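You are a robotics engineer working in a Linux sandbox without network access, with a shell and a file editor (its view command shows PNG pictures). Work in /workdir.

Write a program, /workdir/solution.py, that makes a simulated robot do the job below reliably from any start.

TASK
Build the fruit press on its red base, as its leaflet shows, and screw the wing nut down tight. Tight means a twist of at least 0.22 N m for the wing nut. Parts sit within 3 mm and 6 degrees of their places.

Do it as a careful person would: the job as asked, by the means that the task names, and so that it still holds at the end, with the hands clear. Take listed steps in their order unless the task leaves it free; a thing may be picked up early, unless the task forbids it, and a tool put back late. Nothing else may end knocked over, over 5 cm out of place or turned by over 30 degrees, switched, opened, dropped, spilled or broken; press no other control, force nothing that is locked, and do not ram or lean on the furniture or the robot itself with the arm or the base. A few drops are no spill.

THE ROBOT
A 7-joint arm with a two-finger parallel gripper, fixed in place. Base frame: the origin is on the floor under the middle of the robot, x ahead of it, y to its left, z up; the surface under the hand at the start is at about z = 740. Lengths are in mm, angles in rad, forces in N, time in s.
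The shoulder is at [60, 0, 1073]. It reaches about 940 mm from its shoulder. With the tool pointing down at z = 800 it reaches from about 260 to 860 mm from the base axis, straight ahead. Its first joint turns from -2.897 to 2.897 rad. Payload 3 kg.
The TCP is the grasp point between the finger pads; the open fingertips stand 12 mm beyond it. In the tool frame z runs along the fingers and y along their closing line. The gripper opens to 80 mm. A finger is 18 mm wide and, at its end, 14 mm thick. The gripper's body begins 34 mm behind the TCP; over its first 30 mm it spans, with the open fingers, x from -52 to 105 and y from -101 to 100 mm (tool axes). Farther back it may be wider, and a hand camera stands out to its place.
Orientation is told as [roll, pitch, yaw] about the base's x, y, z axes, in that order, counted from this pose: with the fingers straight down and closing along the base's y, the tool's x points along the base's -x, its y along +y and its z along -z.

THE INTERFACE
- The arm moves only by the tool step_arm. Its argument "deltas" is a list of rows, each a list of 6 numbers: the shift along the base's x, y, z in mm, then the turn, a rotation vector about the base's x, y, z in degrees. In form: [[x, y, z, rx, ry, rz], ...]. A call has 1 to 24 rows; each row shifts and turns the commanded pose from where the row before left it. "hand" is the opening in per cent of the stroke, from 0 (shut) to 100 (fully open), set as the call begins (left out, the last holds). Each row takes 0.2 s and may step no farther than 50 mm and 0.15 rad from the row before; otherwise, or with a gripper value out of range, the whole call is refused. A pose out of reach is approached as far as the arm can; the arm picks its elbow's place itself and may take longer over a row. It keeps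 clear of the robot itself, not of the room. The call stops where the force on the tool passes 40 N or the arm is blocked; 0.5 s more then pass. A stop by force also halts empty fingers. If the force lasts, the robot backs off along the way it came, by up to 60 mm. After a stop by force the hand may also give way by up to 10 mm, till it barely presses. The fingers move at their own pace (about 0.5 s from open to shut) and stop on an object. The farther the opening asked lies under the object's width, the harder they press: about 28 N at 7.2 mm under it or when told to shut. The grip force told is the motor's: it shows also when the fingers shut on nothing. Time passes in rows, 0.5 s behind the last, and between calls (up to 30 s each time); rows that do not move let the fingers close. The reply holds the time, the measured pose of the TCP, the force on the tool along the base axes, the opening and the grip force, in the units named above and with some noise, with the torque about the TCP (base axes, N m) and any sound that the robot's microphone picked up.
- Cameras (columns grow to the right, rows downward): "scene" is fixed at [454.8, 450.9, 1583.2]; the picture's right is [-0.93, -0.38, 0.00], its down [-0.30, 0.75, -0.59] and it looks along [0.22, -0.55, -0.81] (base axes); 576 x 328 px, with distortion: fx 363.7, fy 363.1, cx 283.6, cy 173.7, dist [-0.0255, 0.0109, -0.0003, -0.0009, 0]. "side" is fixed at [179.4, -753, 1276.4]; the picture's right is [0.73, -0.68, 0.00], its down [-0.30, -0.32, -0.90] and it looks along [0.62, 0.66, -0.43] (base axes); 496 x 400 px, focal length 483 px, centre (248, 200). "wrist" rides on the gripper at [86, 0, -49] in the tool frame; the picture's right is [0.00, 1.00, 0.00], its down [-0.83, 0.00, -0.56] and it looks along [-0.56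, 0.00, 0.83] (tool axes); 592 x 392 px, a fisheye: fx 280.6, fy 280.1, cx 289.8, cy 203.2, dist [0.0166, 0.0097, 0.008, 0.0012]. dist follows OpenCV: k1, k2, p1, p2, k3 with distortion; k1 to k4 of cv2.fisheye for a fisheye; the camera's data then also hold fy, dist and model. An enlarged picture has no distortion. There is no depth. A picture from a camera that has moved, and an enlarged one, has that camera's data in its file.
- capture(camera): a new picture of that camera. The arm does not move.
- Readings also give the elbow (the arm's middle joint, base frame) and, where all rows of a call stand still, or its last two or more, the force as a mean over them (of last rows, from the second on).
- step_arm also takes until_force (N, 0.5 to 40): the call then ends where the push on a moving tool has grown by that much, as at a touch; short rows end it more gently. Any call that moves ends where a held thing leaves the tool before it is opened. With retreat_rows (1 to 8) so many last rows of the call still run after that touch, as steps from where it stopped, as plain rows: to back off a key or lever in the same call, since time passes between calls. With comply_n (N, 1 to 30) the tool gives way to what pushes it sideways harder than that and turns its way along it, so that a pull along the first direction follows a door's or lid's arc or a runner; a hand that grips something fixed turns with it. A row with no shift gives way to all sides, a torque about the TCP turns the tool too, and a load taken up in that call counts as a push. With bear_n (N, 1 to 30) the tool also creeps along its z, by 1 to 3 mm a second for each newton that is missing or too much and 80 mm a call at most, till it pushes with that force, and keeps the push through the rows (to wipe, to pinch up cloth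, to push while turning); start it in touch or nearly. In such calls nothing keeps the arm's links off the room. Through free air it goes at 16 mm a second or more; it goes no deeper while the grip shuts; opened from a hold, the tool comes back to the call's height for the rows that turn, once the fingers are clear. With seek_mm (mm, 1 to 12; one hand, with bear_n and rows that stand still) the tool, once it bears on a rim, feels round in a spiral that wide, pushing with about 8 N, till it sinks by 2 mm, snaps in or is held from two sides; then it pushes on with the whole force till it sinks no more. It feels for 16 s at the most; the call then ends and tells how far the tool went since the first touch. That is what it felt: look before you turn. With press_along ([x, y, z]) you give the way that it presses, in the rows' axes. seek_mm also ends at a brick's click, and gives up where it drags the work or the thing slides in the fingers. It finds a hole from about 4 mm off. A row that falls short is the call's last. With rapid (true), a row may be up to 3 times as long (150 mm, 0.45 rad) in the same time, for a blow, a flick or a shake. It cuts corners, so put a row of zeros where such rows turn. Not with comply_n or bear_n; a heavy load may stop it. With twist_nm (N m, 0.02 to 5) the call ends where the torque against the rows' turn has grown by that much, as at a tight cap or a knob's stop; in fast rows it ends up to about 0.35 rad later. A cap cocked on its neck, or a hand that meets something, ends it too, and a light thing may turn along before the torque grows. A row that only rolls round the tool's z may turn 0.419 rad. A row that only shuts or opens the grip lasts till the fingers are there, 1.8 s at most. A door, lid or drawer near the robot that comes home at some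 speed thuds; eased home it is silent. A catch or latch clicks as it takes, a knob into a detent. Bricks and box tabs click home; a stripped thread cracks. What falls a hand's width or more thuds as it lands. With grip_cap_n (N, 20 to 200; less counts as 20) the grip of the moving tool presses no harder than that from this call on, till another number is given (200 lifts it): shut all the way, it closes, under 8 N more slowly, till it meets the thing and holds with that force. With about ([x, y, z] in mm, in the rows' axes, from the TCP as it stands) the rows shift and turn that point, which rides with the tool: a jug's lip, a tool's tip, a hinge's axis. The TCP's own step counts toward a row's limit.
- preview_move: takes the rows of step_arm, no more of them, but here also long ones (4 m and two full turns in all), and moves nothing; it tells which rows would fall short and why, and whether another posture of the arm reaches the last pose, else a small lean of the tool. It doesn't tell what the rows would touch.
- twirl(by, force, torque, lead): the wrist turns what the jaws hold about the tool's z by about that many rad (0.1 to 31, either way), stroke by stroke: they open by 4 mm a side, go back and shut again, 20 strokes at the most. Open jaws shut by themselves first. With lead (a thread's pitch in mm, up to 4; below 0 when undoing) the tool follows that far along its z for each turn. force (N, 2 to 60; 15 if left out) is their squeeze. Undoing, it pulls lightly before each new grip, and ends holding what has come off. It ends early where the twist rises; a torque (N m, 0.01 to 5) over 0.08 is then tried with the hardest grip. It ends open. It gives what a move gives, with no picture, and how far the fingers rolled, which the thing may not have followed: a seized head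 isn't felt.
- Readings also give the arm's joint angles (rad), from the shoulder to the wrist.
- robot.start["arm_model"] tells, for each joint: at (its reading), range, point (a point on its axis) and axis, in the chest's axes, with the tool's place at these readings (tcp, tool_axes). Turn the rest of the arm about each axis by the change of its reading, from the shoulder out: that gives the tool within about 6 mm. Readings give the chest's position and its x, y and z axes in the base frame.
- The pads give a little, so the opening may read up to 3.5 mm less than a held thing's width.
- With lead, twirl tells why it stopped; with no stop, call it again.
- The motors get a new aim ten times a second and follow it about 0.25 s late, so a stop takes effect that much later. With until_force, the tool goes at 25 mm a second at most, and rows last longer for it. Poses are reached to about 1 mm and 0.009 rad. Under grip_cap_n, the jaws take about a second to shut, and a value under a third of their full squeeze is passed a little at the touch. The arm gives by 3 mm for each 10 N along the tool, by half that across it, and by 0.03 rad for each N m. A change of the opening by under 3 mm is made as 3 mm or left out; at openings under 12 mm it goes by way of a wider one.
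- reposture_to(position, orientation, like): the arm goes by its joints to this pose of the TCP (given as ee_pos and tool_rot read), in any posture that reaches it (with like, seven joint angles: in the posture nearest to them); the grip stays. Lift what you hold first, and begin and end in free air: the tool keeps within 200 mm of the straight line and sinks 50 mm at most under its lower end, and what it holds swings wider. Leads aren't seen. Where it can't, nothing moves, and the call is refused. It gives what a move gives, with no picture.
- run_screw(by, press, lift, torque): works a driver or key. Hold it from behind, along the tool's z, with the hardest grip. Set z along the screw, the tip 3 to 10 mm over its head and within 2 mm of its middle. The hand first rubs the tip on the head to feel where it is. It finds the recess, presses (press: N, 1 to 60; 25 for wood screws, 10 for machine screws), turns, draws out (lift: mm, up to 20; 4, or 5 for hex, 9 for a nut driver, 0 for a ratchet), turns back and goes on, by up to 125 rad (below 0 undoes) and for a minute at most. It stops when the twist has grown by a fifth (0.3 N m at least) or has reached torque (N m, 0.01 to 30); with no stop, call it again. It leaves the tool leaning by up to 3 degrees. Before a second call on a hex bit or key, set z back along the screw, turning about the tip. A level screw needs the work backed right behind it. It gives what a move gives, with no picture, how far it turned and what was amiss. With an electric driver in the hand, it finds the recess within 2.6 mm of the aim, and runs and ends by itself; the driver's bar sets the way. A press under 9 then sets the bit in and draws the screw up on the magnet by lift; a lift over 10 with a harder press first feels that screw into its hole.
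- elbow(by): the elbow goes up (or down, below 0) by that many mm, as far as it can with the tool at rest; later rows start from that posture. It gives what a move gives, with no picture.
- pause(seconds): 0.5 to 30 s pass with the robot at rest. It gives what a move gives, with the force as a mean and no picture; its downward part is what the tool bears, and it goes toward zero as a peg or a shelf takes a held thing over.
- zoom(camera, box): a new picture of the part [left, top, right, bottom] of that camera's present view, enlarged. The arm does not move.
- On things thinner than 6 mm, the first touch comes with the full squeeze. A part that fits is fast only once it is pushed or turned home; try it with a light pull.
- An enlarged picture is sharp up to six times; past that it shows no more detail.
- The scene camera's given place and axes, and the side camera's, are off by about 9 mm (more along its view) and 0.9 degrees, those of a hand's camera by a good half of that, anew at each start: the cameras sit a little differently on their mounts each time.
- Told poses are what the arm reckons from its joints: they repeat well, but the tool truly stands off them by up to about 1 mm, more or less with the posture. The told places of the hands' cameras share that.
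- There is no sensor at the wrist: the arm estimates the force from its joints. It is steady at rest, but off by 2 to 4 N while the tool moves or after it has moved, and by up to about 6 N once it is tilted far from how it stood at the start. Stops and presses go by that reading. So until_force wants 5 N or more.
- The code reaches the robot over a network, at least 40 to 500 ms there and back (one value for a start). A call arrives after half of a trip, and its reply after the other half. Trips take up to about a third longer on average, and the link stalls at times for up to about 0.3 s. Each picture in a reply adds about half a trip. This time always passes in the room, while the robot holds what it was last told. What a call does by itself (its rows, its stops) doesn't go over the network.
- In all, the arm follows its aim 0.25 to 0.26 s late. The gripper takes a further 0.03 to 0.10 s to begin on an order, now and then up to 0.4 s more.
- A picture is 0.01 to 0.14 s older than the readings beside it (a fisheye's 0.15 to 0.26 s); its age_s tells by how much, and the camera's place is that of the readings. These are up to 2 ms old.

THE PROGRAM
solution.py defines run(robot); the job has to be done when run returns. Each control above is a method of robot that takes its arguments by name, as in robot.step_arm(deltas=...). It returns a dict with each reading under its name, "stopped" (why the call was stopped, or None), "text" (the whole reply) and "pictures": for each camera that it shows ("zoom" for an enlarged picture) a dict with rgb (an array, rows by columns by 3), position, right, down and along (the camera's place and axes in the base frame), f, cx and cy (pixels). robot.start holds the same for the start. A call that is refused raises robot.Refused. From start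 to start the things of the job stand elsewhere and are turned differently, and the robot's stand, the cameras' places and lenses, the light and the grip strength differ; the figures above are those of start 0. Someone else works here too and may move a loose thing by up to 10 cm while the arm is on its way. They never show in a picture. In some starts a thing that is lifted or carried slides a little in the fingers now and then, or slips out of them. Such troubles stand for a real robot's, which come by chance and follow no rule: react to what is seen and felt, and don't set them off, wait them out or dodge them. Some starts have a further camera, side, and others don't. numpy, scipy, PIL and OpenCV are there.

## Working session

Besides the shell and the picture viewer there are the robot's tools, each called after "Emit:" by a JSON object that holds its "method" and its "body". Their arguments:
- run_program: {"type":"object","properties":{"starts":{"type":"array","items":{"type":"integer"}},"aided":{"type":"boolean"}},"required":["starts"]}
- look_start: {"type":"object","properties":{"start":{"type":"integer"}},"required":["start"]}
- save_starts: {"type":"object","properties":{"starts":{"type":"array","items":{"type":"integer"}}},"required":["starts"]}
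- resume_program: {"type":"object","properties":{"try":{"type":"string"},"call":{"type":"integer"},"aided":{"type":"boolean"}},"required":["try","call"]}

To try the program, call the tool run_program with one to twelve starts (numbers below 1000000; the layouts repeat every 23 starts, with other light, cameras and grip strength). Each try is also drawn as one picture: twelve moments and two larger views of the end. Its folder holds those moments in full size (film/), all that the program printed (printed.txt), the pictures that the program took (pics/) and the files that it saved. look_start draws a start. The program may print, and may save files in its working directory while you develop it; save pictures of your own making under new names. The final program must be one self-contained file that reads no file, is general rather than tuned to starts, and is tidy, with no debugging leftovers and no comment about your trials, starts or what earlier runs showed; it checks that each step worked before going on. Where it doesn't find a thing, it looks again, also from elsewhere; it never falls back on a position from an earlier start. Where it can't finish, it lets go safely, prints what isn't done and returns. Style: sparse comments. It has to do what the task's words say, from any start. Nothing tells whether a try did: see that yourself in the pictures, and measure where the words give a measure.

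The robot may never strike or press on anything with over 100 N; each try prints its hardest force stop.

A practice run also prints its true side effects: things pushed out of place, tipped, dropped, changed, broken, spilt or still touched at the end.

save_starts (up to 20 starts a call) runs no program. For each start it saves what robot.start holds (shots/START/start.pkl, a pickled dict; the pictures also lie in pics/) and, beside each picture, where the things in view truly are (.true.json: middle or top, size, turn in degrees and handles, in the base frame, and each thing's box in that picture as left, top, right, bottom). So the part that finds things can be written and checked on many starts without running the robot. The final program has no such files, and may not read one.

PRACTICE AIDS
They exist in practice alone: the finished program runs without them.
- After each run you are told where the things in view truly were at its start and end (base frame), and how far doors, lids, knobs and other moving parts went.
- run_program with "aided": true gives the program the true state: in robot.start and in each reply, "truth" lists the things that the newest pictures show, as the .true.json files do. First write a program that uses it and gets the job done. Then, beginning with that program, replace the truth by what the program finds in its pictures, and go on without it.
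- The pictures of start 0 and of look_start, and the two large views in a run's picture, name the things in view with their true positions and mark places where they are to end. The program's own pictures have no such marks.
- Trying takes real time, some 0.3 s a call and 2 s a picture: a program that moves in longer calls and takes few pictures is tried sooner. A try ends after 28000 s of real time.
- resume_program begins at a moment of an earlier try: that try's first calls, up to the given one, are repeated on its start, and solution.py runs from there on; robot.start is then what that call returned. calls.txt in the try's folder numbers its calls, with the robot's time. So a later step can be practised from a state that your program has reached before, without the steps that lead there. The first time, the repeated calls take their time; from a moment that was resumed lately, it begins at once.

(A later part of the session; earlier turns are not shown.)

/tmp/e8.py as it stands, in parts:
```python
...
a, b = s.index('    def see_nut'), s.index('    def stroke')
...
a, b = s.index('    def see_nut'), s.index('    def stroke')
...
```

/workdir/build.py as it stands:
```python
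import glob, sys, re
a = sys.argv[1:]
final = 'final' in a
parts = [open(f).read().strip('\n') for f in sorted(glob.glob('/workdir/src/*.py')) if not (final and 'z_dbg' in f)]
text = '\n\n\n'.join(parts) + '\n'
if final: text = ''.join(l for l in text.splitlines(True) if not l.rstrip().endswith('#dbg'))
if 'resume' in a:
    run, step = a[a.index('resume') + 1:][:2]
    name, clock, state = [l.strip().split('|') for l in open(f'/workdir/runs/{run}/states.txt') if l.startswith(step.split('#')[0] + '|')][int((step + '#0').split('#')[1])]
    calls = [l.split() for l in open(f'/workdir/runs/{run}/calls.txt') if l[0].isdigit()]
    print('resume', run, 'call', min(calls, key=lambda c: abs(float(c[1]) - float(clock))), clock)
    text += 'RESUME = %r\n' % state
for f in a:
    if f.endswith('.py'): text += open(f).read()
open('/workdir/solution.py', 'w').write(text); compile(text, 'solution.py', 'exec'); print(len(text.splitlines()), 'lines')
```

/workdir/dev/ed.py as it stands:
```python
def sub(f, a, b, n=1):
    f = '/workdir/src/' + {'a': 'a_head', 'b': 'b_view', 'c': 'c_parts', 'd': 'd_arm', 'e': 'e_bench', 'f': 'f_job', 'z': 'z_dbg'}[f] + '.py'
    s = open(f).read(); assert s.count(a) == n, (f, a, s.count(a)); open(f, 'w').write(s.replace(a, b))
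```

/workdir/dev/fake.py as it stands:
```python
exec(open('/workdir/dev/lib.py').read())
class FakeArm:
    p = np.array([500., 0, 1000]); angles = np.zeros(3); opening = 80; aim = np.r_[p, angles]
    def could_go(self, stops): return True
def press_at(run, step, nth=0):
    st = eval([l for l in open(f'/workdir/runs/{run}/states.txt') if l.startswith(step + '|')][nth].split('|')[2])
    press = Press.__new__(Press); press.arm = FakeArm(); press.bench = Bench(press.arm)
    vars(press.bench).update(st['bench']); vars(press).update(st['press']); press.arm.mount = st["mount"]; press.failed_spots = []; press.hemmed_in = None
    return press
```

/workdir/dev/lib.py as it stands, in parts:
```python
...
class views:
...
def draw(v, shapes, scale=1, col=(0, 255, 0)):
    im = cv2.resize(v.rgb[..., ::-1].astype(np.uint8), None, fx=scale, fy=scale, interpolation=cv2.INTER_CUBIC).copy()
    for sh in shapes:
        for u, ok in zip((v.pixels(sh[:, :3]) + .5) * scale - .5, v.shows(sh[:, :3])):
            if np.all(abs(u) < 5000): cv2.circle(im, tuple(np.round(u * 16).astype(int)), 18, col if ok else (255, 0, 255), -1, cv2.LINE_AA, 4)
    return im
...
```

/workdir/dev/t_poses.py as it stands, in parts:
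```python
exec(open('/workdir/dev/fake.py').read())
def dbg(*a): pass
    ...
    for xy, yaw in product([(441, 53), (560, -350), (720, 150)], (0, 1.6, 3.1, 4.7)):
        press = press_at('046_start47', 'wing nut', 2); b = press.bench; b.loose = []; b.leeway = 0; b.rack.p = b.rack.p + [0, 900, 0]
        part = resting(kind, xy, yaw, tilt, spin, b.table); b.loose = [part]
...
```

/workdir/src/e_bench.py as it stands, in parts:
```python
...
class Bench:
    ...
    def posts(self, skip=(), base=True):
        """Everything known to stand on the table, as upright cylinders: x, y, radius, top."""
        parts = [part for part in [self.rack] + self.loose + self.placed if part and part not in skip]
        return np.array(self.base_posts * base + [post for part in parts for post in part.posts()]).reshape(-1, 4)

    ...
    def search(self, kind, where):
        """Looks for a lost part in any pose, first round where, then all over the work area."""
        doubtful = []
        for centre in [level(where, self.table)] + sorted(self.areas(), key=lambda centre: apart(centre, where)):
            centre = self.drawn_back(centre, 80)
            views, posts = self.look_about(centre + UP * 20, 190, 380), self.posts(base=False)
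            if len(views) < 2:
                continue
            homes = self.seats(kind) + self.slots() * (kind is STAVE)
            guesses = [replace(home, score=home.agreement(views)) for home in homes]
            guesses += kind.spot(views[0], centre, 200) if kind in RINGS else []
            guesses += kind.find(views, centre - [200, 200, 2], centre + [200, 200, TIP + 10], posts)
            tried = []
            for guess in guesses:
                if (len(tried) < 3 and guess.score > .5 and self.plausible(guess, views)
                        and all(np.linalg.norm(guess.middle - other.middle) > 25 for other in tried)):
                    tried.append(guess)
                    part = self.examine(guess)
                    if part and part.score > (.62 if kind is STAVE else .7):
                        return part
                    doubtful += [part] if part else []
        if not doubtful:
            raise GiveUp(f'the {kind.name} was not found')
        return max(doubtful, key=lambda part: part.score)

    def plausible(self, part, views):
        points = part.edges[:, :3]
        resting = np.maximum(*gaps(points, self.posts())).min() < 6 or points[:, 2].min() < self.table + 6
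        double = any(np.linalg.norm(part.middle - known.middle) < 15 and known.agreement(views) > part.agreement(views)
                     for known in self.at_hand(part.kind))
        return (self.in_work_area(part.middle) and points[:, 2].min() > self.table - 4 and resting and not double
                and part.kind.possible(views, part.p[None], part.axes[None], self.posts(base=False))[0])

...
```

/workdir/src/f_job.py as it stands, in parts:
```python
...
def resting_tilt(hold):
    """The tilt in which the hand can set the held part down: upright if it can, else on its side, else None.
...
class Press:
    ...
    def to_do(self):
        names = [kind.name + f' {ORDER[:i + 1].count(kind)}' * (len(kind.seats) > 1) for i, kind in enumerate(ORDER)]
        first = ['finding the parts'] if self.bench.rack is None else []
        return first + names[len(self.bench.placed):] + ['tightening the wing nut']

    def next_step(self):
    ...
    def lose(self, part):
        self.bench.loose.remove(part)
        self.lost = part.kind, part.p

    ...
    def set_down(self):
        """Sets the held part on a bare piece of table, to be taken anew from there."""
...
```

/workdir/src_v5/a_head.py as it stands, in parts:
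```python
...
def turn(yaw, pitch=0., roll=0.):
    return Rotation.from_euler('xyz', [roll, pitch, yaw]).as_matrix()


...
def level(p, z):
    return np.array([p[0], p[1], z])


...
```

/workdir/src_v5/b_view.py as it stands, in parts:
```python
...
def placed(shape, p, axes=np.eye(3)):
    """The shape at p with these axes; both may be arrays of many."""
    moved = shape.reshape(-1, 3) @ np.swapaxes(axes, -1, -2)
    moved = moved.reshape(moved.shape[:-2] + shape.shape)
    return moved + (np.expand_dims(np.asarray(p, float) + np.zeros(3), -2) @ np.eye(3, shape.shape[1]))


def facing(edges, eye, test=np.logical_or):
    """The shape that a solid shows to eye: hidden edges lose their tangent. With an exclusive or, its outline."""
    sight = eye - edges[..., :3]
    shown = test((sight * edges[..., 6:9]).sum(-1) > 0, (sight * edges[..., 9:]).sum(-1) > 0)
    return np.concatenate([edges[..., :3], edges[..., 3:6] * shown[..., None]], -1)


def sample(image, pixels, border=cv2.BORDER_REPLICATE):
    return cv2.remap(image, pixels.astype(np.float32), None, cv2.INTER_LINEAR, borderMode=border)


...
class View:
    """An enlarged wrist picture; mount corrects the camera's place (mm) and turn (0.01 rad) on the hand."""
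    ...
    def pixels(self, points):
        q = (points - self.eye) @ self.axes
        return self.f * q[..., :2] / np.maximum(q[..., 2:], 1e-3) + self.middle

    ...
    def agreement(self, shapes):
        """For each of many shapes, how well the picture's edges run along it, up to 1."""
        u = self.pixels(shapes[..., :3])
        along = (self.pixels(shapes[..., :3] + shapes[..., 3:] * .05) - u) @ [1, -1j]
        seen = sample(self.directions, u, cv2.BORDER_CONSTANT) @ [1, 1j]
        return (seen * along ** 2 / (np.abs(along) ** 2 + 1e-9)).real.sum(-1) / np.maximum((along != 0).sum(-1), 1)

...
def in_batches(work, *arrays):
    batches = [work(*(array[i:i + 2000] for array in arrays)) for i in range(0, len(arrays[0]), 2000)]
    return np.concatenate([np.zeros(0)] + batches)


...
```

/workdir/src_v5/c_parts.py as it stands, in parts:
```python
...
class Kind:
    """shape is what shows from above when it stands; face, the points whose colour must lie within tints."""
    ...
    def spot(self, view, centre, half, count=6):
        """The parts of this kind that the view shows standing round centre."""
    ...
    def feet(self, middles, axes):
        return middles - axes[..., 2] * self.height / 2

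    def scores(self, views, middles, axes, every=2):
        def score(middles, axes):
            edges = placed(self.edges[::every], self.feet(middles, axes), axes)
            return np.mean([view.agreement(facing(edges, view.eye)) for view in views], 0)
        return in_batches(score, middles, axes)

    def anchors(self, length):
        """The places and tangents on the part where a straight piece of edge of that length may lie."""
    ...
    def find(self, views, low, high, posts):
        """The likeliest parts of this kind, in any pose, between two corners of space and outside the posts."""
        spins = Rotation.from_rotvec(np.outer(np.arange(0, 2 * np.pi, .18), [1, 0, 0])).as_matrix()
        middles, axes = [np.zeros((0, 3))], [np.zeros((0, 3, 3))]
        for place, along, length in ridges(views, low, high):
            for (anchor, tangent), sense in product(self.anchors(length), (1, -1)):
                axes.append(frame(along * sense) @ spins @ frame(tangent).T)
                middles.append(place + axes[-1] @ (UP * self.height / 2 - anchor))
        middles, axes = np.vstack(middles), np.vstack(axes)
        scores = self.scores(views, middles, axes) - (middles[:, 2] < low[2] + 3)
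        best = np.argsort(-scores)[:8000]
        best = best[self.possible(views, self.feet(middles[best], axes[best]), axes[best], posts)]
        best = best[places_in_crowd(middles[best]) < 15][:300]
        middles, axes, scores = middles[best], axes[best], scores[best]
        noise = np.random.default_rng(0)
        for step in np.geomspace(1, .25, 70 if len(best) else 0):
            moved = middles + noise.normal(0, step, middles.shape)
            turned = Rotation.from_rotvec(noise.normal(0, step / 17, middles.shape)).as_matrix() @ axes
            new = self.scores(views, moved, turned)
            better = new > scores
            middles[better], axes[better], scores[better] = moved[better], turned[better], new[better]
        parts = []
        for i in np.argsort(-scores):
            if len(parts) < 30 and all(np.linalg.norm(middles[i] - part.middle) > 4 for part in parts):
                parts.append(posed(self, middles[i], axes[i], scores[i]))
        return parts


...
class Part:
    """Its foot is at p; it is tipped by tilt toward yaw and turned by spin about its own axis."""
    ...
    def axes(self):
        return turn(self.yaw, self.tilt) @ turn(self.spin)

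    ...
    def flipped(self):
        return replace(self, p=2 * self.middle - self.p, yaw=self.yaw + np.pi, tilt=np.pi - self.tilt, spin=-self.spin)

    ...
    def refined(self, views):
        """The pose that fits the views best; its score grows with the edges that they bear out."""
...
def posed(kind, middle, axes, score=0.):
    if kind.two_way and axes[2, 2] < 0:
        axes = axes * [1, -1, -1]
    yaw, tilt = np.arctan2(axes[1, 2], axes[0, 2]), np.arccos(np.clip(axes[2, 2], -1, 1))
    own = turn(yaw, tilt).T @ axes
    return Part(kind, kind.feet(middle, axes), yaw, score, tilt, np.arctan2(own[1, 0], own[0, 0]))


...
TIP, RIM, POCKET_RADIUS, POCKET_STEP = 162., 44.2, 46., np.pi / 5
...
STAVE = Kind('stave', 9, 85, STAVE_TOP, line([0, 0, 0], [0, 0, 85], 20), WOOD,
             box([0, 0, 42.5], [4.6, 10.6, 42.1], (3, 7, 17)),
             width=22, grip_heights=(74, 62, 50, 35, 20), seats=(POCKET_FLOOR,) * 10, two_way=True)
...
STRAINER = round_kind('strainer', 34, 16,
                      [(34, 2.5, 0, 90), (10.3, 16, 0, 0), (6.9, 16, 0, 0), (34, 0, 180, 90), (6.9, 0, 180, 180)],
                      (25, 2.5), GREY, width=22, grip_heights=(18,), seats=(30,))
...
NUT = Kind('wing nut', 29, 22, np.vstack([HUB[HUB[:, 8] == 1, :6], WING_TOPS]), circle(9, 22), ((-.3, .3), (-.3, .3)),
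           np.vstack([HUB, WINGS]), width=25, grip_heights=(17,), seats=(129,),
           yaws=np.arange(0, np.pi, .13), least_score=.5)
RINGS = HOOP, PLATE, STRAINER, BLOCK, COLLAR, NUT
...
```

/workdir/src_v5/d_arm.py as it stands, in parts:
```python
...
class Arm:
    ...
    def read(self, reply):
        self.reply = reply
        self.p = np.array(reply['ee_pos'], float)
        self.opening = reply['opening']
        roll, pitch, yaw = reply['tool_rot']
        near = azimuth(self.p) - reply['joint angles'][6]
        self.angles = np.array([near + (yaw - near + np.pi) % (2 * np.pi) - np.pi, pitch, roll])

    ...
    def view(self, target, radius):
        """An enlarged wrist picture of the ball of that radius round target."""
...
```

View /workdir/runs/047_start47/film.png

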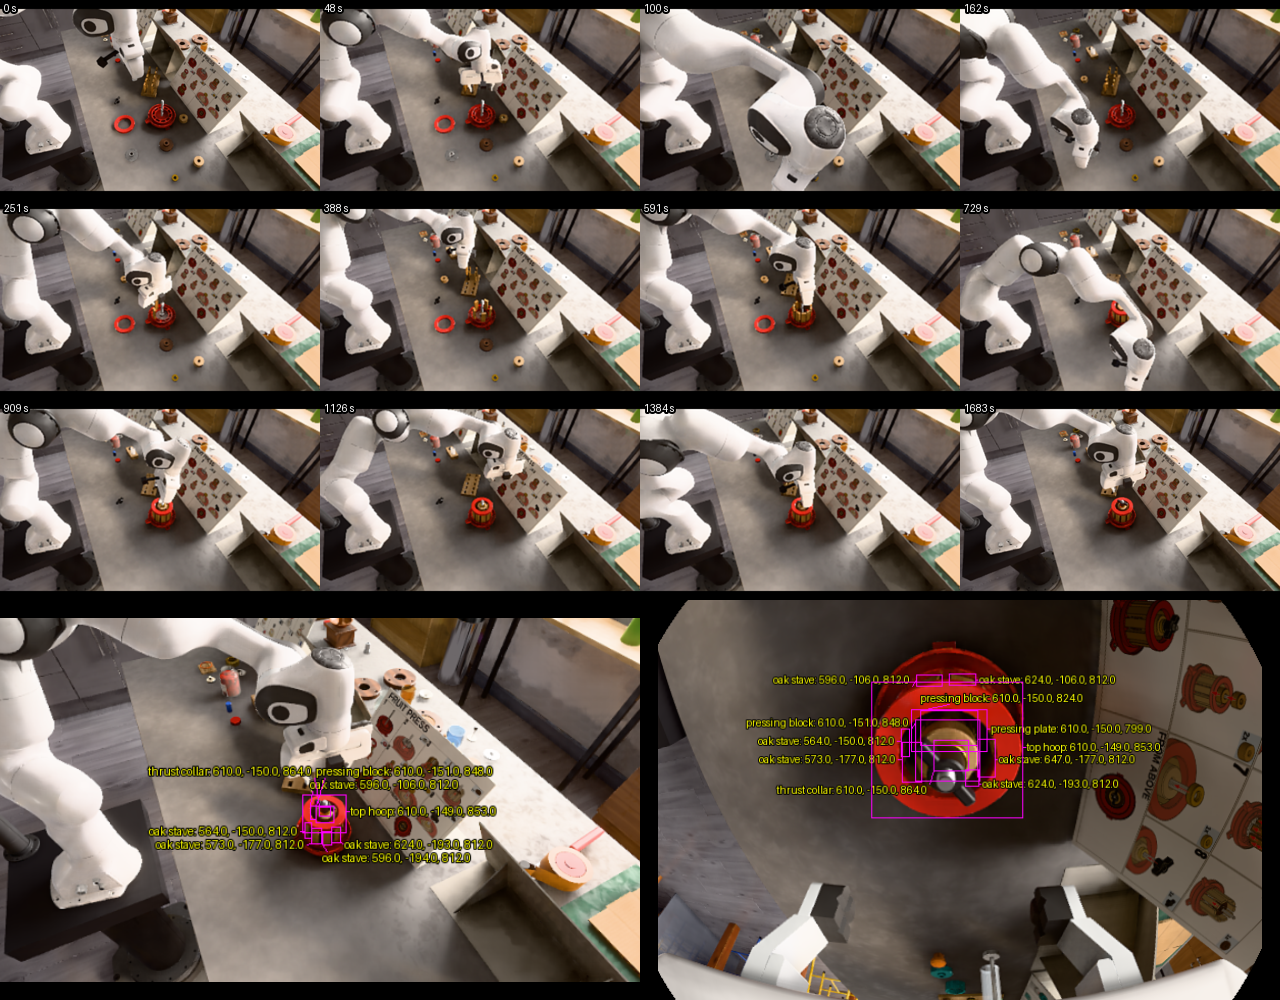

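```bash
cd /workdir && cat > /tmp/t2.py <<'EOF'
exec(open('/workdir/dev/fake.py').read())
def dbg(*a): pass
press = press_at('046_start47', 'wing nut', 1); b = press.bench
V = views('/workdir/runs/046_start47')
for i in range(69, 76): print(i, V.L[i]['target'], V.L[i]['radius'])
vs = V[70:74]; centre = level(V.L[70]['target'], b.table)
true = posed(NUT, np.array([435.2, 62, 751.1]), turn(2.15, 1.575) @ turn(1.53))
print('true', true.agreement(vs), [round(true.agreement([v]), 2) for v in vs], b.plausible(true, vs))
t = time.time(); gs = NUT.find(vs, centre - [200, 200, 2], centre + [200, 200, TIP + 10], b.posts(base=False)); print(time.time() - t)
for g in NUT.spot(vs[0], centre, 200): print('spot', g.middle, round(g.score, 2), b.plausible(g, vs))
for g in gs[:30]: print(g.middle, round(g.tilt, 2), round(g.score, 2), b.plausible(g, vs), round(g.refined(vs).score, 2))
ims = [draw(v, [facing(true.edges, v.eye)] + [facing(g.edges, v.eye) for g in gs[:6]]) for v in vs]
cv2.imwrite('/tmp/a.png', np.vstack([np.hstack([cv2.resize(i, (600, 600)) for i in ims[k:k+2]]) for k in (0, 2)]))
EOF
python3 /tmp/t2.py; sed -n 20,30p dev/lib.py; cat src/b_view.py
```

```text
69 [422.48  74.58 750.01] 41
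70 [482.9    0.8  759.01] 190
71 [482.9    0.8  759.01] 190
72 [482.9    0.8  759.01] 190
73 [482.9    0.8  759.01] 190
74 [553.61 -93.32 786.6 ] 54
75 [553.61 -93.32 786.6 ] 54
true 0.46968899267829745 [np.float64(0.48), np.float64(0.49), np.float64(0.4), np.float64(0.51)] True
13.03282618522644
[586.33  42.9  744.98] 2.13 0.6 False 0.47
[550.34 -96.95 785.67] 2.21 0.59 False 0.45
[583.    41.8  751.14] 2.12 0.59 False 0.45
[ 556.39 -113.14  746.91] 2.25 0.59 False 0.46
[ 573.84 -101.72  744.03] 2.16 0.59 False 0.45
[553.61 -93.32 786.6 ] 2.23 0.59 True 0.51
[582.14  45.57 743.38] 2.13 0.58 False 0.43
[578.21 -97.18 740.08] 2.06 0.57 False 0.44
[ 552.2  -117.64  758.27] 2.11 0.57 False 0.42
[565.8  -88.82 759.49] 2.08 0.57 True 0.44
[578.88  27.93 769.51] 1.04 0.57 False 0.4
[ 558.46 -106.19  743.55] 2.12 0.57 False 0.39
[583.26  42.68 737.48] 2.11 0.57 False 0.37
[ 551.66 -111.26  736.24] 2.15 0.57 False 0.36
[ 551.82 -108.61  740.59] 2.13 0.57 False 0.42
[ 546.06 -104.22  783.68] 2.21 0.56 False 0.46
[ 562.11 -108.74  745.99] 2.18 0.56 False 0.42
[584.69 -92.02 744.47] 2.16 0.56 False 0.41
[ 546.56 -116.18  756.59] 2.21 0.55 True 0.42
[577.5  -96.19 750.55] 2.16 0.55 False 0.46
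[ 552.52 -103.33  739.85] 2.14 0.55 False 0.38
[ 569.85 -100.34  741.36] 2.08 0.55 False 0.37
[577.99  27.09 773.4 ] 1.01 0.55 True 0.41
[567.32 -89.99 755.87] 2.09 0.55 True 0.37
[ 557.86 -193.6   757.63] 1.74 0.55 True 0.41
[572.53  86.84 747.2 ] 1.06 0.54 False 0.48
[584.8  -95.44 741.29] 2.15 0.54 False 0.42
[572.81  37.54 763.  ] 1.02 0.54 True 0.42
[577.03  33.47 761.37] 2.1 0.54 True 0.43
[568.93 -86.09 759.76] 2.07 0.54 True 0.38
def draw(v, shapes, scale=1, col=(0, 255, 0)):
    im = cv2.resize(v.rgb[..., ::-1].astype(np.uint8), None, fx=scale, fy=scale, interpolation=cv2.INTER_CUBIC).copy()
    for sh in shapes:
        for u, ok in zip((v.pixels(sh[:, :3]) + .5) * scale - .5, v.shows(sh[:, :3])):
            if np.all(abs(u) < 5000): cv2.circle(im, tuple(np.round(u * 16).astype(int)), 18, col if ok else (255, 0, 255), -1, cv2.LINE_AA, 4)
    return im
def dbg(*a): print(*a)
M1 = np.array([-2.85,-0.53,2.92,0.32,0.15,0.22])
def old(png, opening=80, mount=M1):
    d = json.load(open(png[:-4] + '.json')); d['rgb'] = cv2.imread(png)[..., ::-1]
    told = Rotation.from_matrix(np.array([d[k] for k in ('right', 'down', 'along')]).T).as_matrix()
# ---------------------------------------------------------------- pictures
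# A shape is an array of edge points, each row a place and a tangent. A solid's edges also
# have the normals of the two faces that meet there.

def circle(radius, z, count=None):
    a = np.linspace(0, 2 * np.pi, count or int(16 + radius), endpoint=False)
    return np.c_[radius * np.cos(a), radius * np.sin(a), 0 * a + z, -np.sin(a), np.cos(a), 0 * a]


def line(a, b, count):
    a, b = np.array(a, float), np.array(b, float)
    return np.c_[np.linspace(a, b, count + 2)[1:-1], np.tile((b - a) / np.linalg.norm(b - a), (count, 1))]


def oblong(x, y, z, counts=(3, 5)):
    corners = np.array([[-x, -y, z], [x, -y, z], [x, y, z], [-x, y, z]])
    return np.vstack([line(corners[i - 1], corners[i], counts[1 - i % 2]) for i in range(4)])


def lathe(*corners):
    """A round solid's edges; a corner is its radius, its z and its two faces' normals in degrees outward from up."""
    edges = []
    for radius, z, *faces in corners:
        edge = circle(radius, z)
        normals = [edge[:, :3] * [1, 1, 0] * np.sin(a) / radius + UP * np.cos(a) for a in np.radians(faces)]
        edges.append(np.hstack([edge] + normals))
    return np.vstack(edges)


def box(middle, half, counts):
    edges = []
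    for k, a, b in product(range(3), (-1, 1), (-1, 1)):
        end, one, other = np.roll(np.diag([1, a, b]), k, axis=1)
        edge = line(middle + (one + other - end) * half, middle + (one + other + end) * half, counts[k])
        edges.append(np.c_[edge, np.tile(np.r_[one, other], (counts[k], 1))])
    return np.vstack(edges)


def placed(shape, p, axes=np.eye(3)):
    """The shape at p with these axes; both may be arrays of many."""
    moved = shape.reshape(-1, 3) @ np.swapaxes(axes, -1, -2)
    moved = moved.reshape(moved.shape[:-2] + shape.shape)
    return moved + (np.expand_dims(np.asarray(p, float) + np.zeros(3), -2) @ np.eye(3, shape.shape[1]))


def facing(edges, eye, test=np.logical_or):
    """The shape that a solid shows to eye: hidden edges lose their tangent. With an exclusive or, its outline."""
    sight = eye - edges[..., :3]
    shown = test((sight * edges[..., 6:9]).sum(-1) > 0, (sight * edges[..., 9:]).sum(-1) > 0)
    return np.concatenate([edges[..., :3], edges[..., 3:6] * shown[..., None]], -1)


def sample(image, pixels, border=cv2.BORDER_REPLICATE):
    return cv2.remap(image, pixels.astype(np.float32), None, cv2.INTER_LINEAR, borderMode=border)


def grain(image, blur, noise):
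    """The directions of an image's edges, as complex numbers of twice their angle."""
    image = cv2.GaussianBlur(image, (0, 0), blur)
    slope = cv2.Sobel(image, -1, 1, 0) / 8 + 1j * cv2.Sobel(image, -1, 0, 1) / 8
    return (-(slope ** 2).sum(2) / ((np.abs(slope) ** 2).sum(2) + noise)).astype(np.complex64)


class View:
    """An enlarged wrist picture; mount corrects the camera's place (mm) and turn (0.01 rad) on the hand."""

    def __init__(self, picture, tcp, opening, mount):
        self.rgb = picture['rgb'].astype(np.float32)
        self.soft = cv2.GaussianBlur(np.sqrt(self.rgb * 255), (0, 0), .8)
        self.f = picture['f']
        self.middle = np.array([picture['cx'], picture['cy']]) - .5
        self.told = Rotation.from_matrix(np.array([picture[k] for k in ('right', 'down', 'along')]).T).as_matrix()
        self.tcp, self.tool, self.opening = tcp, self.told @ CAMERA_AXES.T, opening
        self.remount(mount)

    def remount(self, mount):
        self.axes = self.told @ Rotation.from_rotvec(mount[3:] / 100).as_matrix()
        self.eye = self.tcp + self.tool @ (CAMERA_AT + mount[:3])

    def pixels(self, points):
        q = (points - self.eye) @ self.axes
        return self.f * q[..., :2] / np.maximum(q[..., 2:], 1e-3) + self.middle

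    def shows(self, points):
        """Which points lie in the picture and not behind the hand."""
        u = self.pixels(points)
        inside = ((u > 3) & (u < np.array(self.rgb.shape[1::-1]) - 4)).all(-1)
        eye, ends = (self.eye - self.tcp) @ self.tool, (points - self.tcp) @ self.tool
        _, y, z = np.moveaxis(eye + (ends - eye) * ((eye[0] - 9) / np.maximum(eye[0] - ends[..., :1], 1e-3)), -1, 0)
        beside = np.abs(y) - self.opening / 2
        return inside & ~((ends[..., 0] < 9) & ((z < -30) | (z < 14) & (beside > -2) & (beside < 24)))

    def visible(self, shape):
        return self.shows(shape[..., :3]) & shape[..., 3:].any(-1)

    def colours(self, points):
        """For each row of points the middling tint against the picture's grey: log(red / green), log(green / blue)."""
        everywhere = -np.diff(np.log(self.rgb[::6, ::6] + 4))
        here = -np.diff(np.log(sample(self.rgb, self.pixels(points)) + 4))
        grey = np.vstack([everywhere[np.abs(everywhere).max(-1) < .22], [0, 0]])
        return np.median(here, 1) - np.median(grey, 0)

    def edges(self, shape, reach):
        """For each edge point the likeliest picture edge within reach pixels, its normal, and whether there is one."""
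        u = self.pixels(shape[:, :3])
        along = self.pixels(shape[:, :3] + shape[:, 3:] * .05) - u
        along /= np.linalg.norm(along, axis=1, keepdims=True) + 1e-9
        normal = along[:, ::-1] * [1, -1]
        offsets = np.arange(-reach - 2, reach + 2.01, .5)
        across = u[:, None] + normal[:, None] * offsets[:, None]
        profile = np.mean([sample(self.soft, across + along[:, None] * k) for k in (-1.5, 0, 1.5)], 0)
        slope = np.linalg.norm(profile[:, 2:] - profile[:, :-2], axis=2)
        peak = (slope[:, 1:-1] >= slope[:, 2:]) & (slope[:, 1:-1] > slope[:, :-2])
        best = (peak * np.sqrt(slope[:, 1:-1]) * np.exp(-(offsets[2:-2] / reach) ** 2)).argmax(1)
        rows = np.arange(len(u))
        a, b, c = (slope[rows, best + i] for i in range(3))
        off = offsets[best + 2] + .25 * (a - c) / np.minimum(a - 2 * b + c, -1e-6)
        return u + normal * off[:, None], normal, peak[rows, best] & (b > 1.5) & self.visible(shape)

    @cached_property
    def directions(self):
        field = grain(self.soft, 1.2, 3)
        return np.dstack([field.real, field.imag])

    def agreement(self, shapes):
        """For each of many shapes, how well the picture's edges run along it, up to 1."""
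        u = self.pixels(shapes[..., :3])
        along = (self.pixels(shapes[..., :3] + shapes[..., 3:] * .05) - u) @ [1, -1j]
        seen = sample(self.directions, u, cv2.BORDER_CONSTANT) @ [1, 1j]
        return (seen * along ** 2 / (np.abs(along) ** 2 + 1e-9)).real.sum(-1) / np.maximum((along != 0).sum(-1), 1)

    @cached_property
    def strokes(self):
        """The picture's straight pieces of edge, each as the two lines of sight to its ends."""
        found = [cv2.createLineSegmentDetector().detect(self.soft[..., c].astype(np.uint8))[0] for c in (0, 2)]
        ends = np.vstack([np.zeros((0, 2, 2))] + [lines.reshape(-1, 2, 2) for lines in found if lines is not None])
        ends = ends[np.linalg.norm(ends[:, 0] - ends[:, 1], axis=1) > 9]
        return np.dstack([(ends - self.middle) / self.f, np.ones((len(ends), 2))]) @ self.axes.T

    def search(self, shape, centre, half, yaws, count):
        """The best places of an upright shape on the level of centre, as (score, place, yaw)."""
        cell = 1.5 if half > 60 else 1.
        margin, n = int(np.hypot(*shape[:, :2].T).max() / cell) + 2, int(half / cell)
        steps = np.arange(-n - margin, n + margin + 1) * cell
        grid = np.dstack(np.meshgrid(steps, steps) + (np.zeros((len(steps),) * 2),)) + centre
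        grains = {z: grain(sample(self.soft, self.pixels(grid + UP * z)), .6, 20) * self.shows(grid + UP * z)
                  for z in np.unique(shape[:, 2])}
        scores = np.zeros((len(yaws), 2 * n + 1, 2 * n + 1), np.float32)
        for score, yaw in zip(scores, yaws):
            for x, y, z, tx, ty, _ in placed(shape, 0, turn(yaw)):
                i, j = margin + round(y / cell), margin + round(x / cell)
                window = grains[min(grains, key=lambda k: abs(k - z))][i:i + 2 * n + 1, j:j + 2 * n + 1]
                score += (window * np.complex64((tx - 1j * ty) ** 2 / len(shape))).real
        best = scores.max(0)
        peaks = np.argwhere((best == cv2.dilate(best, np.ones((9, 9)))) & (best > .1))
        peaks = sorted(peaks, key=lambda at: -best[tuple(at)])[:count]
        return [(best[i, j], grid[i + margin, j + margin], yaws[scores[:, i, j].argmax()]) for i, j in peaks]


def in_batches(work, *arrays):
    batches = [work(*(array[i:i + 2000] for array in arrays)) for i in range(0, len(arrays[0]), 2000)]
    return np.concatenate([np.zeros(0)] + batches)


def ridges(views, low, high):
    """The straight pieces of edge between two corners of space on which the views agree: middle, direction, length."""
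    best = {}
    for a, b in permutations(views, 2):
        planes = np.cross(b.strokes[:, 0], b.strokes[:, 1])
        depths = (planes @ (b.eye - a.eye))[:, None, None] / (np.einsum('ikx,jx->jik', a.strokes, planes) + 1e-12)
        ends = a.eye + depths[..., None] * a.strokes
        inside = ((ends > low) & (ends < high)).all((2, 3))
        start, way = ends[inside][:, 0], np.diff(ends[inside], axis=1)[:, 0]
        lengths = np.linalg.norm(way, axis=1)
        along = way / lengths[:, None]
        shapes = np.stack([np.c_[start + way * k / 6, along] for k in range(1, 6)], 1)
        scores = in_batches(lambda some: np.sort([view.agreement(some) for view in views], 0)[1:].mean(0), shapes)
        for stroke, score, *ridge in zip(np.nonzero(inside)[1], scores, start + way / 2, along, lengths):
            if score > best.get((a, stroke), [.6])[0]:
                best[a, stroke] = score, ridge
    return [ridge for _, ridge in best.values()]


def fit(views, model, start, spread, reaches=(3, 1.5, 1, 1)):
    """Moves the numbers of model(numbers, view) till its edges lie on the pictures' edges; reaches are in mm.

    Returns the numbers and the share of the visible edge points that found their edge.
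    """
    x = start = np.array(start, float)
    for reach in reaches:
        found, shown = [], 0
        for view in views:
            shape = model(x, view)
            scale = view.f / ((shape[:, :3].mean(0) - view.eye) @ view.axes[:, 2])
            found.append(view.edges(shape, np.clip(reach * scale, 2, 40)) + (np.clip(scale, 1.5, 4),))
            shown += view.visible(shape).sum()

        def misses(x):
            gaps = [((view.pixels(model(x, view)[:, :3]) - u) * normal).sum(1)[ok] / scale
                    for view, (u, normal, ok, scale) in zip(views, found)]
            return np.concatenate(gaps)

        def costs(x, soft=max(.25, reach / 5)):
            gaps = misses(x) / soft
            return np.r_[np.sign(gaps) * np.sqrt(np.log1p(gaps ** 2)), (x - start) / spread]

        x = least_squares(costs, x, x_scale=spread, max_nfev=8).x
    return x, (np.abs(misses(x)) < .5).sum() / max(shown, shape[:, 3:].any(1).sum() / 3)
```

View /tmp/a.png

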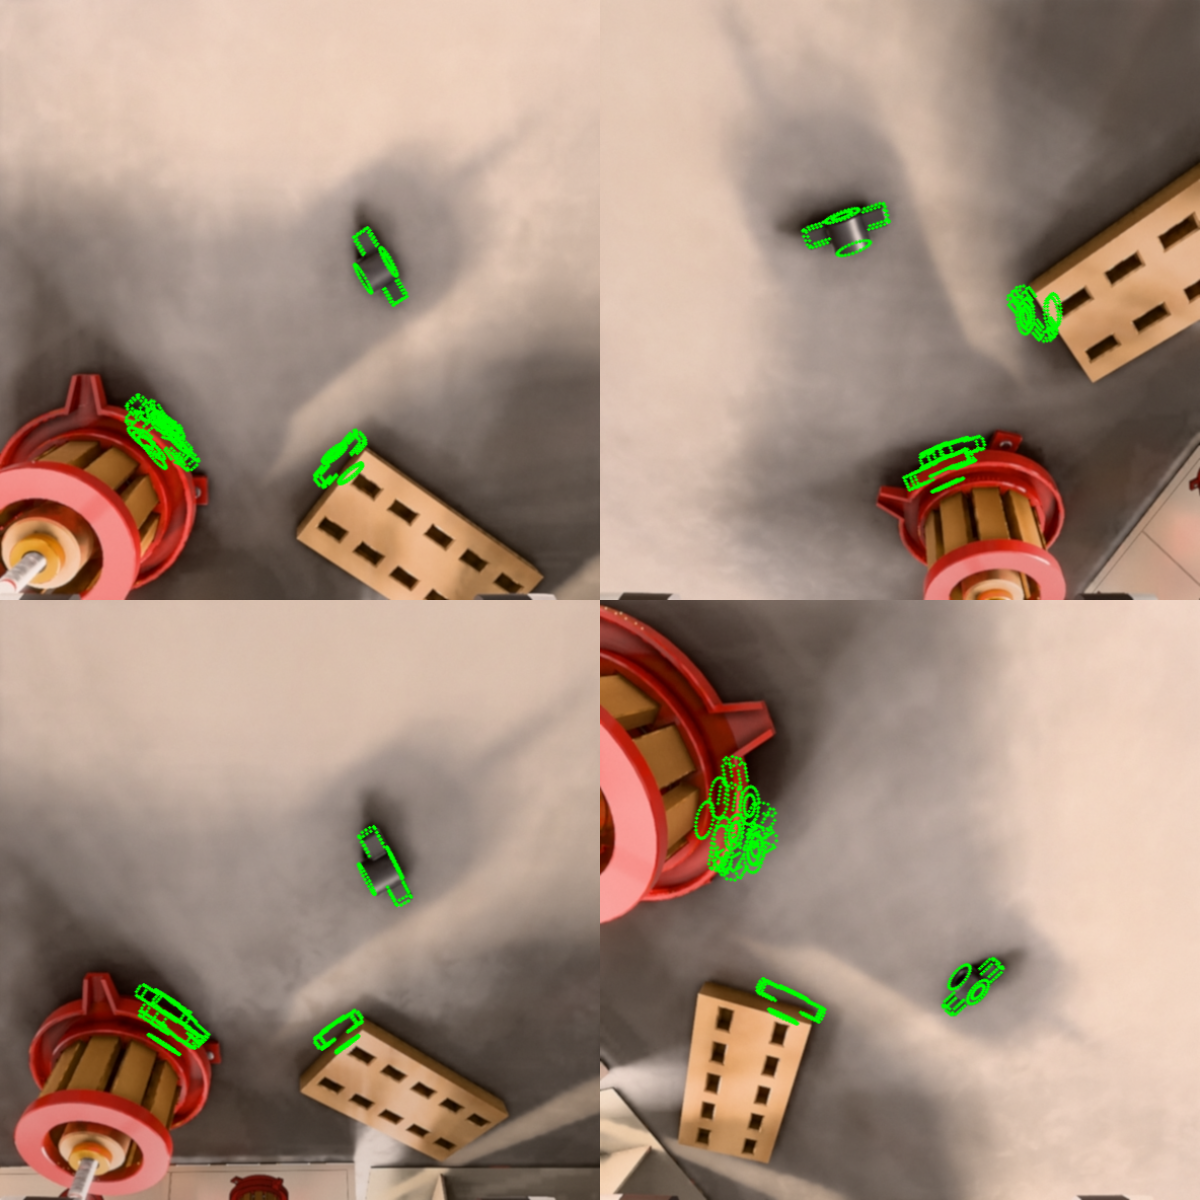

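```bash
cd /workdir && cat > /tmp/t3.py <<'EOF'
exec(open('/workdir/dev/fake.py').read())
def dbg(*a): pass
press = press_at('046_start47', 'wing nut', 1); b = press.bench
V = views('/workdir/runs/046_start47')
def agreement(self, shapes):
    u = self.pixels(shapes[..., :3])
    along = (self.pixels(shapes[..., :3] + shapes[..., 3:] * .05) - u) @ [1, -1j]
    seen = sample(self.directions, u, cv2.BORDER_CONSTANT) @ [1, 1j]
    unit, count = along ** 2 / (np.abs(along) ** 2 + 1e-9), np.maximum((along != 0).sum(-1), 1)
    return ((seen * unit).sum(-1) - W * (seen * (along != 0)).sum(-1) * unit.sum(-1) / count).real / count
View.agreement = agreement
true = posed(NUT, np.array([435.2, 62, 751.1]), turn(2.15, 1.575) @ turn(1.53))
groups = []
for i, d in enumerate(V.L):
    if d['radius'] == 190:
        if groups and groups[-1][-1] == i - 1 and np.allclose(V.L[i - 1]['target'], d['target']): groups[-1].append(i)
        else: groups.append([i])
groups = [g for g in groups if (np.abs(V.L[g[0]]['target'] - true.middle)[:2] < 200).all()]
print(len(groups))
for g in groups[:4]:
    vs = [V[i] for i in g]; centre = level(V.L[g[0]]['target'], b.table)
    for W in (0, .7, 1):
        gs = NUT.find(vs, centre - [200, 200, 2], centre + [200, 200, TIP + 10], b.posts(base=False))
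        print(g[0], centre, W, 'true %.2f' % true.agreement(vs), [('T' if np.linalg.norm(x.middle - true.middle) < 20 else 'f') + '%.2f' % x.score for x in gs if b.plausible(x, vs)][:9], flush=True)
EOF
python3 /tmp/t3.py
```

```text
26
70 [482.9    0.8  739.01] 0 true 0.47 ['f0.59', 'f0.57', 'f0.55', 'f0.55', 'f0.55', 'f0.55', 'f0.54', 'f0.54', 'f0.54']
70 [482.9    0.8  739.01] 0.7 true 0.32 []
70 [482.9    0.8  739.01] 1 true 0.25 []
86 [409.53 -30.82 739.01] 0 true 0.46 ['f0.55', 'f0.55', 'f0.55', 'f0.55', 'f0.54']
86 [409.53 -30.82 739.01] 0.7 true 0.32 []
86 [409.53 -30.82 739.01] 1 true 0.27 []
118 [409.94 209.18 739.01] 0 true 0.60 ['T0.63', 'f0.57', 'T0.57', 'f0.55', 'f0.54', 'f0.49', 'f0.49', 'f0.48', 'f0.48']
118 [409.94 209.18 739.01] 0.7 true 0.45 []
118 [409.94 209.18 739.01] 1 true 0.39 []
126 [441.24  52.71 739.01] 0 true 0.50 ['f0.57', 'f0.57', 'f0.57', 'f0.56', 'f0.56', 'f0.55', 'f0.55', 'T0.55', 'f0.55']
126 [441.24  52.71 739.01] 0.7 true 0.36 []
126 [441.24  52.71 739.01] 1 true 0.31 []
```

```bash
cd /workdir && python3 - <<'EOF'
s = open('/tmp/t3.py').read()
s = s.replace("View.agreement = agreement", '''
def scores(self, views, middles, axes, every=2):
    def score(middles, axes):
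        edges = placed(self.edges[::every], self.feet(middles, axes), axes)
        return np.mean([agreement(view, facing(edges, view.eye)) for view in views], 0)
    return in_batches(score, middles, axes)
Kind.scores = scores''').replace("for W in (0, .7, 1)", "for W in (.5, 1)").replace("groups[:4]", "groups[:6]")
open('/tmp/t3.py', 'w').write(s)
EOF
python3 /tmp/t3.py
```

```text
26
70 [482.9    0.8  739.01] 0.5 true 0.36 ['T0.39', 'T0.34', 'f0.33', 'f0.32', 'f0.31', 'f0.31']
70 [482.9    0.8  739.01] 1 true 0.25 ['T0.38', 'T0.35', 'T0.35', 'T0.34', 'T0.32', 'T0.31', 'T0.28', 'f0.27']
86 [409.53 -30.82 739.01] 0.5 true 0.36 ['f0.35', 'T0.35', 'f0.35', 'T0.34', 'f0.33', 'T0.32', 'f0.32', 'f0.31']
86 [409.53 -30.82 739.01] 1 true 0.27 ['f0.34', 'T0.33', 'T0.31', 'f0.30', 'T0.29', 'T0.29', 'f0.29', 'f0.29', 'T0.29']
118 [409.94 209.18 739.01] 0.5 true 0.50 ['T0.54', 'T0.38', 'T0.38', 'f0.33', 'f0.32', 'T0.32', 'T0.32', 'T0.32', 'f0.30']
118 [409.94 209.18 739.01] 1 true 0.39 ['T0.46', 'T0.44', 'T0.35', 'T0.35', 'T0.33', 'T0.30', 'f0.30', 'f0.27', 'T0.25']
126 [441.24  52.71 739.01] 0.5 true 0.40 ['T0.45', 'T0.41', 'T0.33', 'T0.33', 'f0.33', 'f0.33', 'f0.32', 'f0.32', 'f0.32']
126 [441.24  52.71 739.01] 1 true 0.31 ['T0.38', 'T0.34', 'T0.33', 'T0.33', 'T0.31', 'f0.30', 'T0.30', 'f0.30', 'f0.28']
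142 [409.53 -30.82 739.01] 0.5 true 0.34 ['T0.37', 'f0.35', 'T0.35', 'T0.34', 'f0.33', 'f0.32', 'f0.32', 'f0.32', 'f0.32']
142 [409.53 -30.82 739.01] 1 true 0.23 ['T0.32', 'T0.31', 'T0.31', 'f0.29', 'T0.29', 'T0.29', 'f0.28']
154 [409.94 209.18 739.01] 0.5 true 0.48 ['T0.52', 'T0.44', 'T0.37', 'f0.34', 'T0.33', 'f0.32', 'T0.32', 'f0.31']
154 [409.94 209.18 739.01] 1 true 0.39 ['T0.43', 'T0.38', 'f0.33', 'T0.32', 'f0.29', 'T0.29', 'f0.28', 'T0.27', 'f0.27']
```

```bash
cd /workdir && python3 - <<'EOF'
import glob, re, ast
rows = []
for f in sorted(glob.glob('runs/0[2-4]*/log.txt')):
    L = open(f).read().split('\n')
    for i, l in enumerate(L):
        m = re.match(r'\[\d+ \d+\] examined (.*?) \[.*?\] (\[.*\])$', l)
        if m and m.group(1) != 'stave':
            try: c = ast.literal_eval(m.group(2))
            except Exception: continue
            if c and .52 < c[0][2] < .75:
                nxt = next((x for x in L[i:] if 'found' in x), '')
                rows.append((m.group(1), c[0][2], f[5:-8], c[0][0], c[0][1], re.sub(r'.*found [a-z ]*', '', nxt)[:26]))
seen = set()
for r in sorted(rows):
    k = (r[0], r[2], tuple(round(v / 10) for v in r[3]))
    if k not in seen: print(*r)
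    seen.add(k)
EOF
```

```text
pressing block 0.65 039_start14 [673.8, -111.2, 875.3] 0.7 [ 666.32 -113.03  866.24] 
pressing block 0.7 044_start45 [590.2, -260.4, 751.9] 0.01 [ 590.18 -260.34  739.71] 
pressing block 0.71 044_start46 [631.6, -561.1, 751.6] 0.0 [ 631.55 -561.09  739.36] 
pressing block 0.72 043_start12 [423.9, -295.0, 750.8] 0.0 [ 423.87 -295.    738.83] 
pressing block 0.72 043_start12 [705.1, -289.6, 751.1] 0.0 [ 705.11 -289.56  738.83] 
pressing block 0.73 035_start20 [648.7, -167.2, 752.2] 0.0 [ 648.68 -167.16  740.25] 
pressing block 0.73 043_start13 [604.7, -348.3, 751.4] 0.0 [ 604.7  -348.3   739.23] 
pressing block 0.73 043_start16 [480.2, 131.4, 751.1] 0.0 [480.2  131.35 738.59] -4.
pressing block 0.74 030_start1 [514.2, 231.8, 752.5] 0.01 [514.15 231.82 740.3 ] -4.
pressing block 0.74 030_start7 [753.0, -174.0, 752.6] 0.01 [ 752.86 -173.96  740.53] 
pressing block 0.74 038_start32 [685.8, -397.4, 751.8] 0.0 [ 685.75 -397.42  739.3 ] 
pressing block 0.74 039_start18 [729.7, -305.8, 753.1] 0.0 [ 729.65 -305.83  740.54] 
pressing block 0.74 044_start46 [656.3, -312.0, 752.0] 0.0 [ 656.25 -311.94  739.36] 
pressing plate 0.6 046_start62 [572.7, -18.6, 752.1] 3.11 [571.45 -19.45 765.49] 0.1
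strainer 0.53 031_start17 [628.1, 608.9, 771.1] 2.09 [700.98 542.8  771.24] -2.
strainer 0.55 031_start17 [602.4, 634.5, 769.4] 2.14 [700.98 542.8  771.24] -2.
strainer 0.57 031_start17 [697.6, 558.8, 774.2] 1.1 [700.98 542.8  771.24] -2.
strainer 0.65 031_start17 [696.1, 538.1, 767.0] 2.14 [700.98 542.8  771.24] -2.
thrust collar 0.65 044_start38 [698.6, 38.3, 744.0] 0.01 [698.5   38.17 740.04] 0.2
thrust collar 0.69 046_start49 [817.0, -475.3, 744.9] 0.01 [ 816.58 -475.22  740.28] 
thrust collar 0.7 043_start13 [650.1, -364.6, 743.6] 0.01 [ 650.06 -364.59  739.23] 
thrust collar 0.72 043_start16 [643.6, -138.1, 743.7] 0.01 [ 643.57 -138.05  738.59] 
wing nut 0.53 043_start16 [800.2, 54.9, 762.9] 1.92 [610.35 148.97 868.39] 1.7
wing nut 0.53 046_start47 [784.0, -48.0, 754.7] 2.01 [441.24  52.71 751.39] 2.1
wing nut 0.56 043_start16 [799.3, 224.0, 753.2] 1.98 [610.35 149.08 868.3 ] 1.7
wing nut 0.65 043_start16 [609.8, 149.0, 879.7] 0.03 [610.35 148.97 868.39] 1.7
wing nut 0.67 046_start47 [435.2, 62.1, 750.9] 1.58 [441.27  52.89 751.02] 2.1
wing nut 0.7 034_start22 [394.6, -10.1, 750.3] 0.03 [394.71 -10.4  739.6 ] 0.9
wing nut 0.74 034_start15 [513.9, 378.9, 751.7] 0.01 [513.97 379.08 740.67] 0.5
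wing nut 0.74 043_start12 [615.8, 91.5, 750.1] 0.03 [616.1   91.27 738.83] 0.2
```

```bash
cd /workdir && cat > /tmp/e3.py <<'EOF'
exec(open('/workdir/dev/ed.py').read())
sub('b', '''    def agreement(self, shapes):
        """For each of many shapes, how well the picture's edges run along it, up to 1."""
''', '''    def agreement(self, shapes, discount=0.):
        """For each of many shapes, how well the picture's edges run along it, up to 1.

        discount takes off that share of what edges of one single direction would score.
        """
''')
sub('b', '''        seen = sample(self.directions, u, cv2.BORDER_CONSTANT) @ [1, 1j]
        return (seen * along ** 2 / (np.abs(along) ** 2 + 1e-9)).real.sum(-1) / np.maximum((along != 0).sum(-1), 1)
''', '''        seen = sample(self.directions, u, cv2.BORDER_CONSTANT) @ [1, 1j] * (along != 0)
        wanted, count = along ** 2 / (np.abs(along) ** 2 + 1e-9), np.maximum((along != 0).sum(-1), 1)
        return ((seen * wanted).sum(-1) - discount * seen.sum(-1) * wanted.sum(-1) / count).real / count
''')
sub('c', '''    def scores(self, views, middles, axes, every=2):
''', '''    def scores(self, views, middles, axes, every=2, discount=0.):
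''')
sub('c', "view.agreement(facing(edges, view.eye)) for view in views], 0)", "view.agreement(facing(edges, view.eye), discount) for view in views], 0)")
sub('c', '''        scores = self.scores(views, middles, axes) - (middles[:, 2] < low[2] + 3)
''', '''        discount = .8 * (self is NUT)
        scores = self.scores(views, middles, axes, 2, discount) - (middles[:, 2] < low[2] + 3)
''')
sub('c', "new = self.scores(views, moved, turned)", "new = self.scores(views, moved, turned, 2, discount)")
sub('e', '''            guesses = [replace(home, score=home.agreement(views)) for home in homes]
            guesses += kind.spot(views[0], centre, 200) if kind in RINGS else []
''', '''            guesses = [home for home in homes if home.agreement(views) > .5]
            guesses += kind.spot(views[0], centre, 200) if kind in RINGS else []
''')
sub('e', '''            guesses += kind.find(views, centre - [200, 200, 2], centre + [200, 200, TIP + 10], posts)
''', '''            guesses += [guess for guess in kind.find(views, centre - [200, 200, 2], centre + [200, 200, TIP + 10], posts)
                        if guess.score > (.3 if kind is NUT else .5)]
''')
sub('e', "if (len(tried) < 3 and guess.score > .5 and self.plausible(guess, views)", "if (len(tried) < 3 and self.plausible(guess, views)")
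sub('e', "part.score > (.62 if kind is STAVE else .7)", "part.score > (.7 if kind is STRAINER else .62)")
EOF
python3 /tmp/e3.py && cat > dev/x_invert.py <<'EOF'


def experiment(press):
    real = press.bench.loose[0]
    fake = real.flipped()
    fake.p = fake.p + real.axes[:, 2] * 8.6
    press.bench.loose = [fake]
    inspect, shift_in = Press.inspect, Part.shift_in
    Press.inspect = lambda self: self.hold
    Part.shift_in = lambda *a: np.zeros(3)
    press.next_step()
    press.hold.offset = press.hold.offset + [0, 0, 7]
    press.set_down() if resting_tilt(press.hold) is not None else setattr(press.hold, 'offset', press.hold.offset - [0, 0, 7]) or press.set_down()
    Press.inspect, Part.shift_in = inspect, shift_in
    press.lose(press.bench.loose[0])
    dbg('--- experiment over')
EOF
python3 build.py resume 046_start47 'wing nut#2' dev/x_invert.py; awk 'length > 120 && !/#dbg/ {print FILENAME": "FNR}' src/[a-f]*
```

```text
resume 046_start47 call ['835', '1300.9', 's', 'step_arm'] 1300.9
1807 lines
src/e_bench.py: 305
```

```bash
cd /workdir && cat > /tmp/e4.py <<'EOF'
exec(open('/workdir/dev/ed.py').read())
sub('e', '''            guesses += [guess for guess in kind.find(views, centre - [200, 200, 2], centre + [200, 200, TIP + 10], posts)
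                        if guess.score > (.3 if kind is NUT else .5)]
''', '''            anyhow = kind.find(views, centre - [200, 200, 2], centre + [200, 200, TIP + 10], posts)
            guesses += [guess for guess in anyhow if guess.score > (.3 if kind is NUT else .5)]
''')
EOF
python3 /tmp/e4.py && cat > dev/x_invert.py <<'EOF'


def experiment(press):
    real = press.bench.loose[0]
    fake = real.flipped()
    fake.p = fake.p + real.axes[:, 2] * 8.6
    press.bench.loose = [fake]
    inspect, shift_in = Press.inspect, Part.shift_in
    Press.inspect = lambda self: self.hold
    Part.shift_in = lambda *a: np.zeros(3)
    press.next_step()
    press.set_down()
    Press.inspect, Part.shift_in = inspect, shift_in
    press.lose(press.bench.loose[0])
    dbg('--- experiment over')
EOF
python3 build.py resume 046_start47 'wing nut#2' dev/x_invert.py
```

```text
resume 046_start47 call ['835', '1300.9', 's', 'step_arm'] 1300.9
1806 lines
```

Emit:
{"method": "resume_program", "body": {"try": "046_start47", "call": 835}}

```text
start 47: the program ran to its end; ended at 2245 s after 534 calls; force stops 0; side effects: none; picture: runs/048_start47/film.png
truly, at the start (base frame, mm): oak stave middle [688.0, 187.0, 788.0], turned 145.0 degrees; oak stave middle [666.0, 156.0, 788.0], turned 145.0 degrees; oak stave middle [644.0, 124.0, 788.0], turned 145.0 degrees; oak stave middle [622.0, 93.0, 788.0], turned 145.0 degrees; oak stave middle [600.0, 62.0, 788.0], turned 145.0 degrees; oak stave middle [726.0, 160.0, 788.0], turned 145.0 degrees; oak stave middle [704.0, 129.0, 788.0], turned 145.0 degrees; oak stave middle [682.0, 98.0, 788.0], turned 145.0 degrees; oak stave middle [660.0, 67.0, 788.0], turned 145.0 degrees; oak stave middle [638.0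, 36.0, 788.0], turned 145.0 degrees; strainer plate middle [379.0, -283.0, 748.0], turned -81.0 degrees; pressing plate middle [558.0, -309.0, 753.0], turned -76.0 degrees; pressing block middle [655.0, -457.0, 752.0], turned -127.0 degrees; pressing block middle [717.0, -210.0, 752.0], turned -154.0 degrees; thrust collar middle [518.0, -473.0, 744.0], turned -103.0 degrees; top hoop middle [407.0, -99.0, 746.0], turned 172.0 degrees
truly, at the end (base frame, mm): oak stave middle [656.0, -150.0, 812.0], turned 0.0 degrees; oak stave middle [624.0, -193.0, 812.0], turned -72.0 degrees; oak stave middle [573.0, -123.0, 812.0], turned 144.0 degrees; oak stave middle [647.0, -177.0, 812.0], turned -36.0 degrees; oak stave middle [596.0, -106.0, 812.0], turned 108.0 degrees; oak stave middle [624.0, -106.0, 812.0], turned 72.0 degrees; oak stave middle [573.0, -177.0, 812.0], turned -144.0 degrees; oak stave middle [647.0, -123.0, 812.0], turned -144.0 degrees; oak stave middle [596.0, -194.0, 812.0], turned -108.0 degrees; oak stave middle [564.0, -150.0, 812.0], turned -180.0 degrees; pressing plate middle [610.0, -150.0, 799.0], turned -62.0 degrees; pressing block middle [610.0, -150.0, 824.0], turned -97.0 degrees; pressing block middle [610.0, -151.0, 848.0], turned -153.0 degrees; thrust collar middle [610.0, -150.0, 864.0], turned -73.0 degrees; top hoop middle [610.0, -149.0, 853.0], turned -132.0 degrees; wing nut middle [610.0, -150.0, 880.0], turned -54.0 degrees
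The press is built and its wing nut is tight.
```

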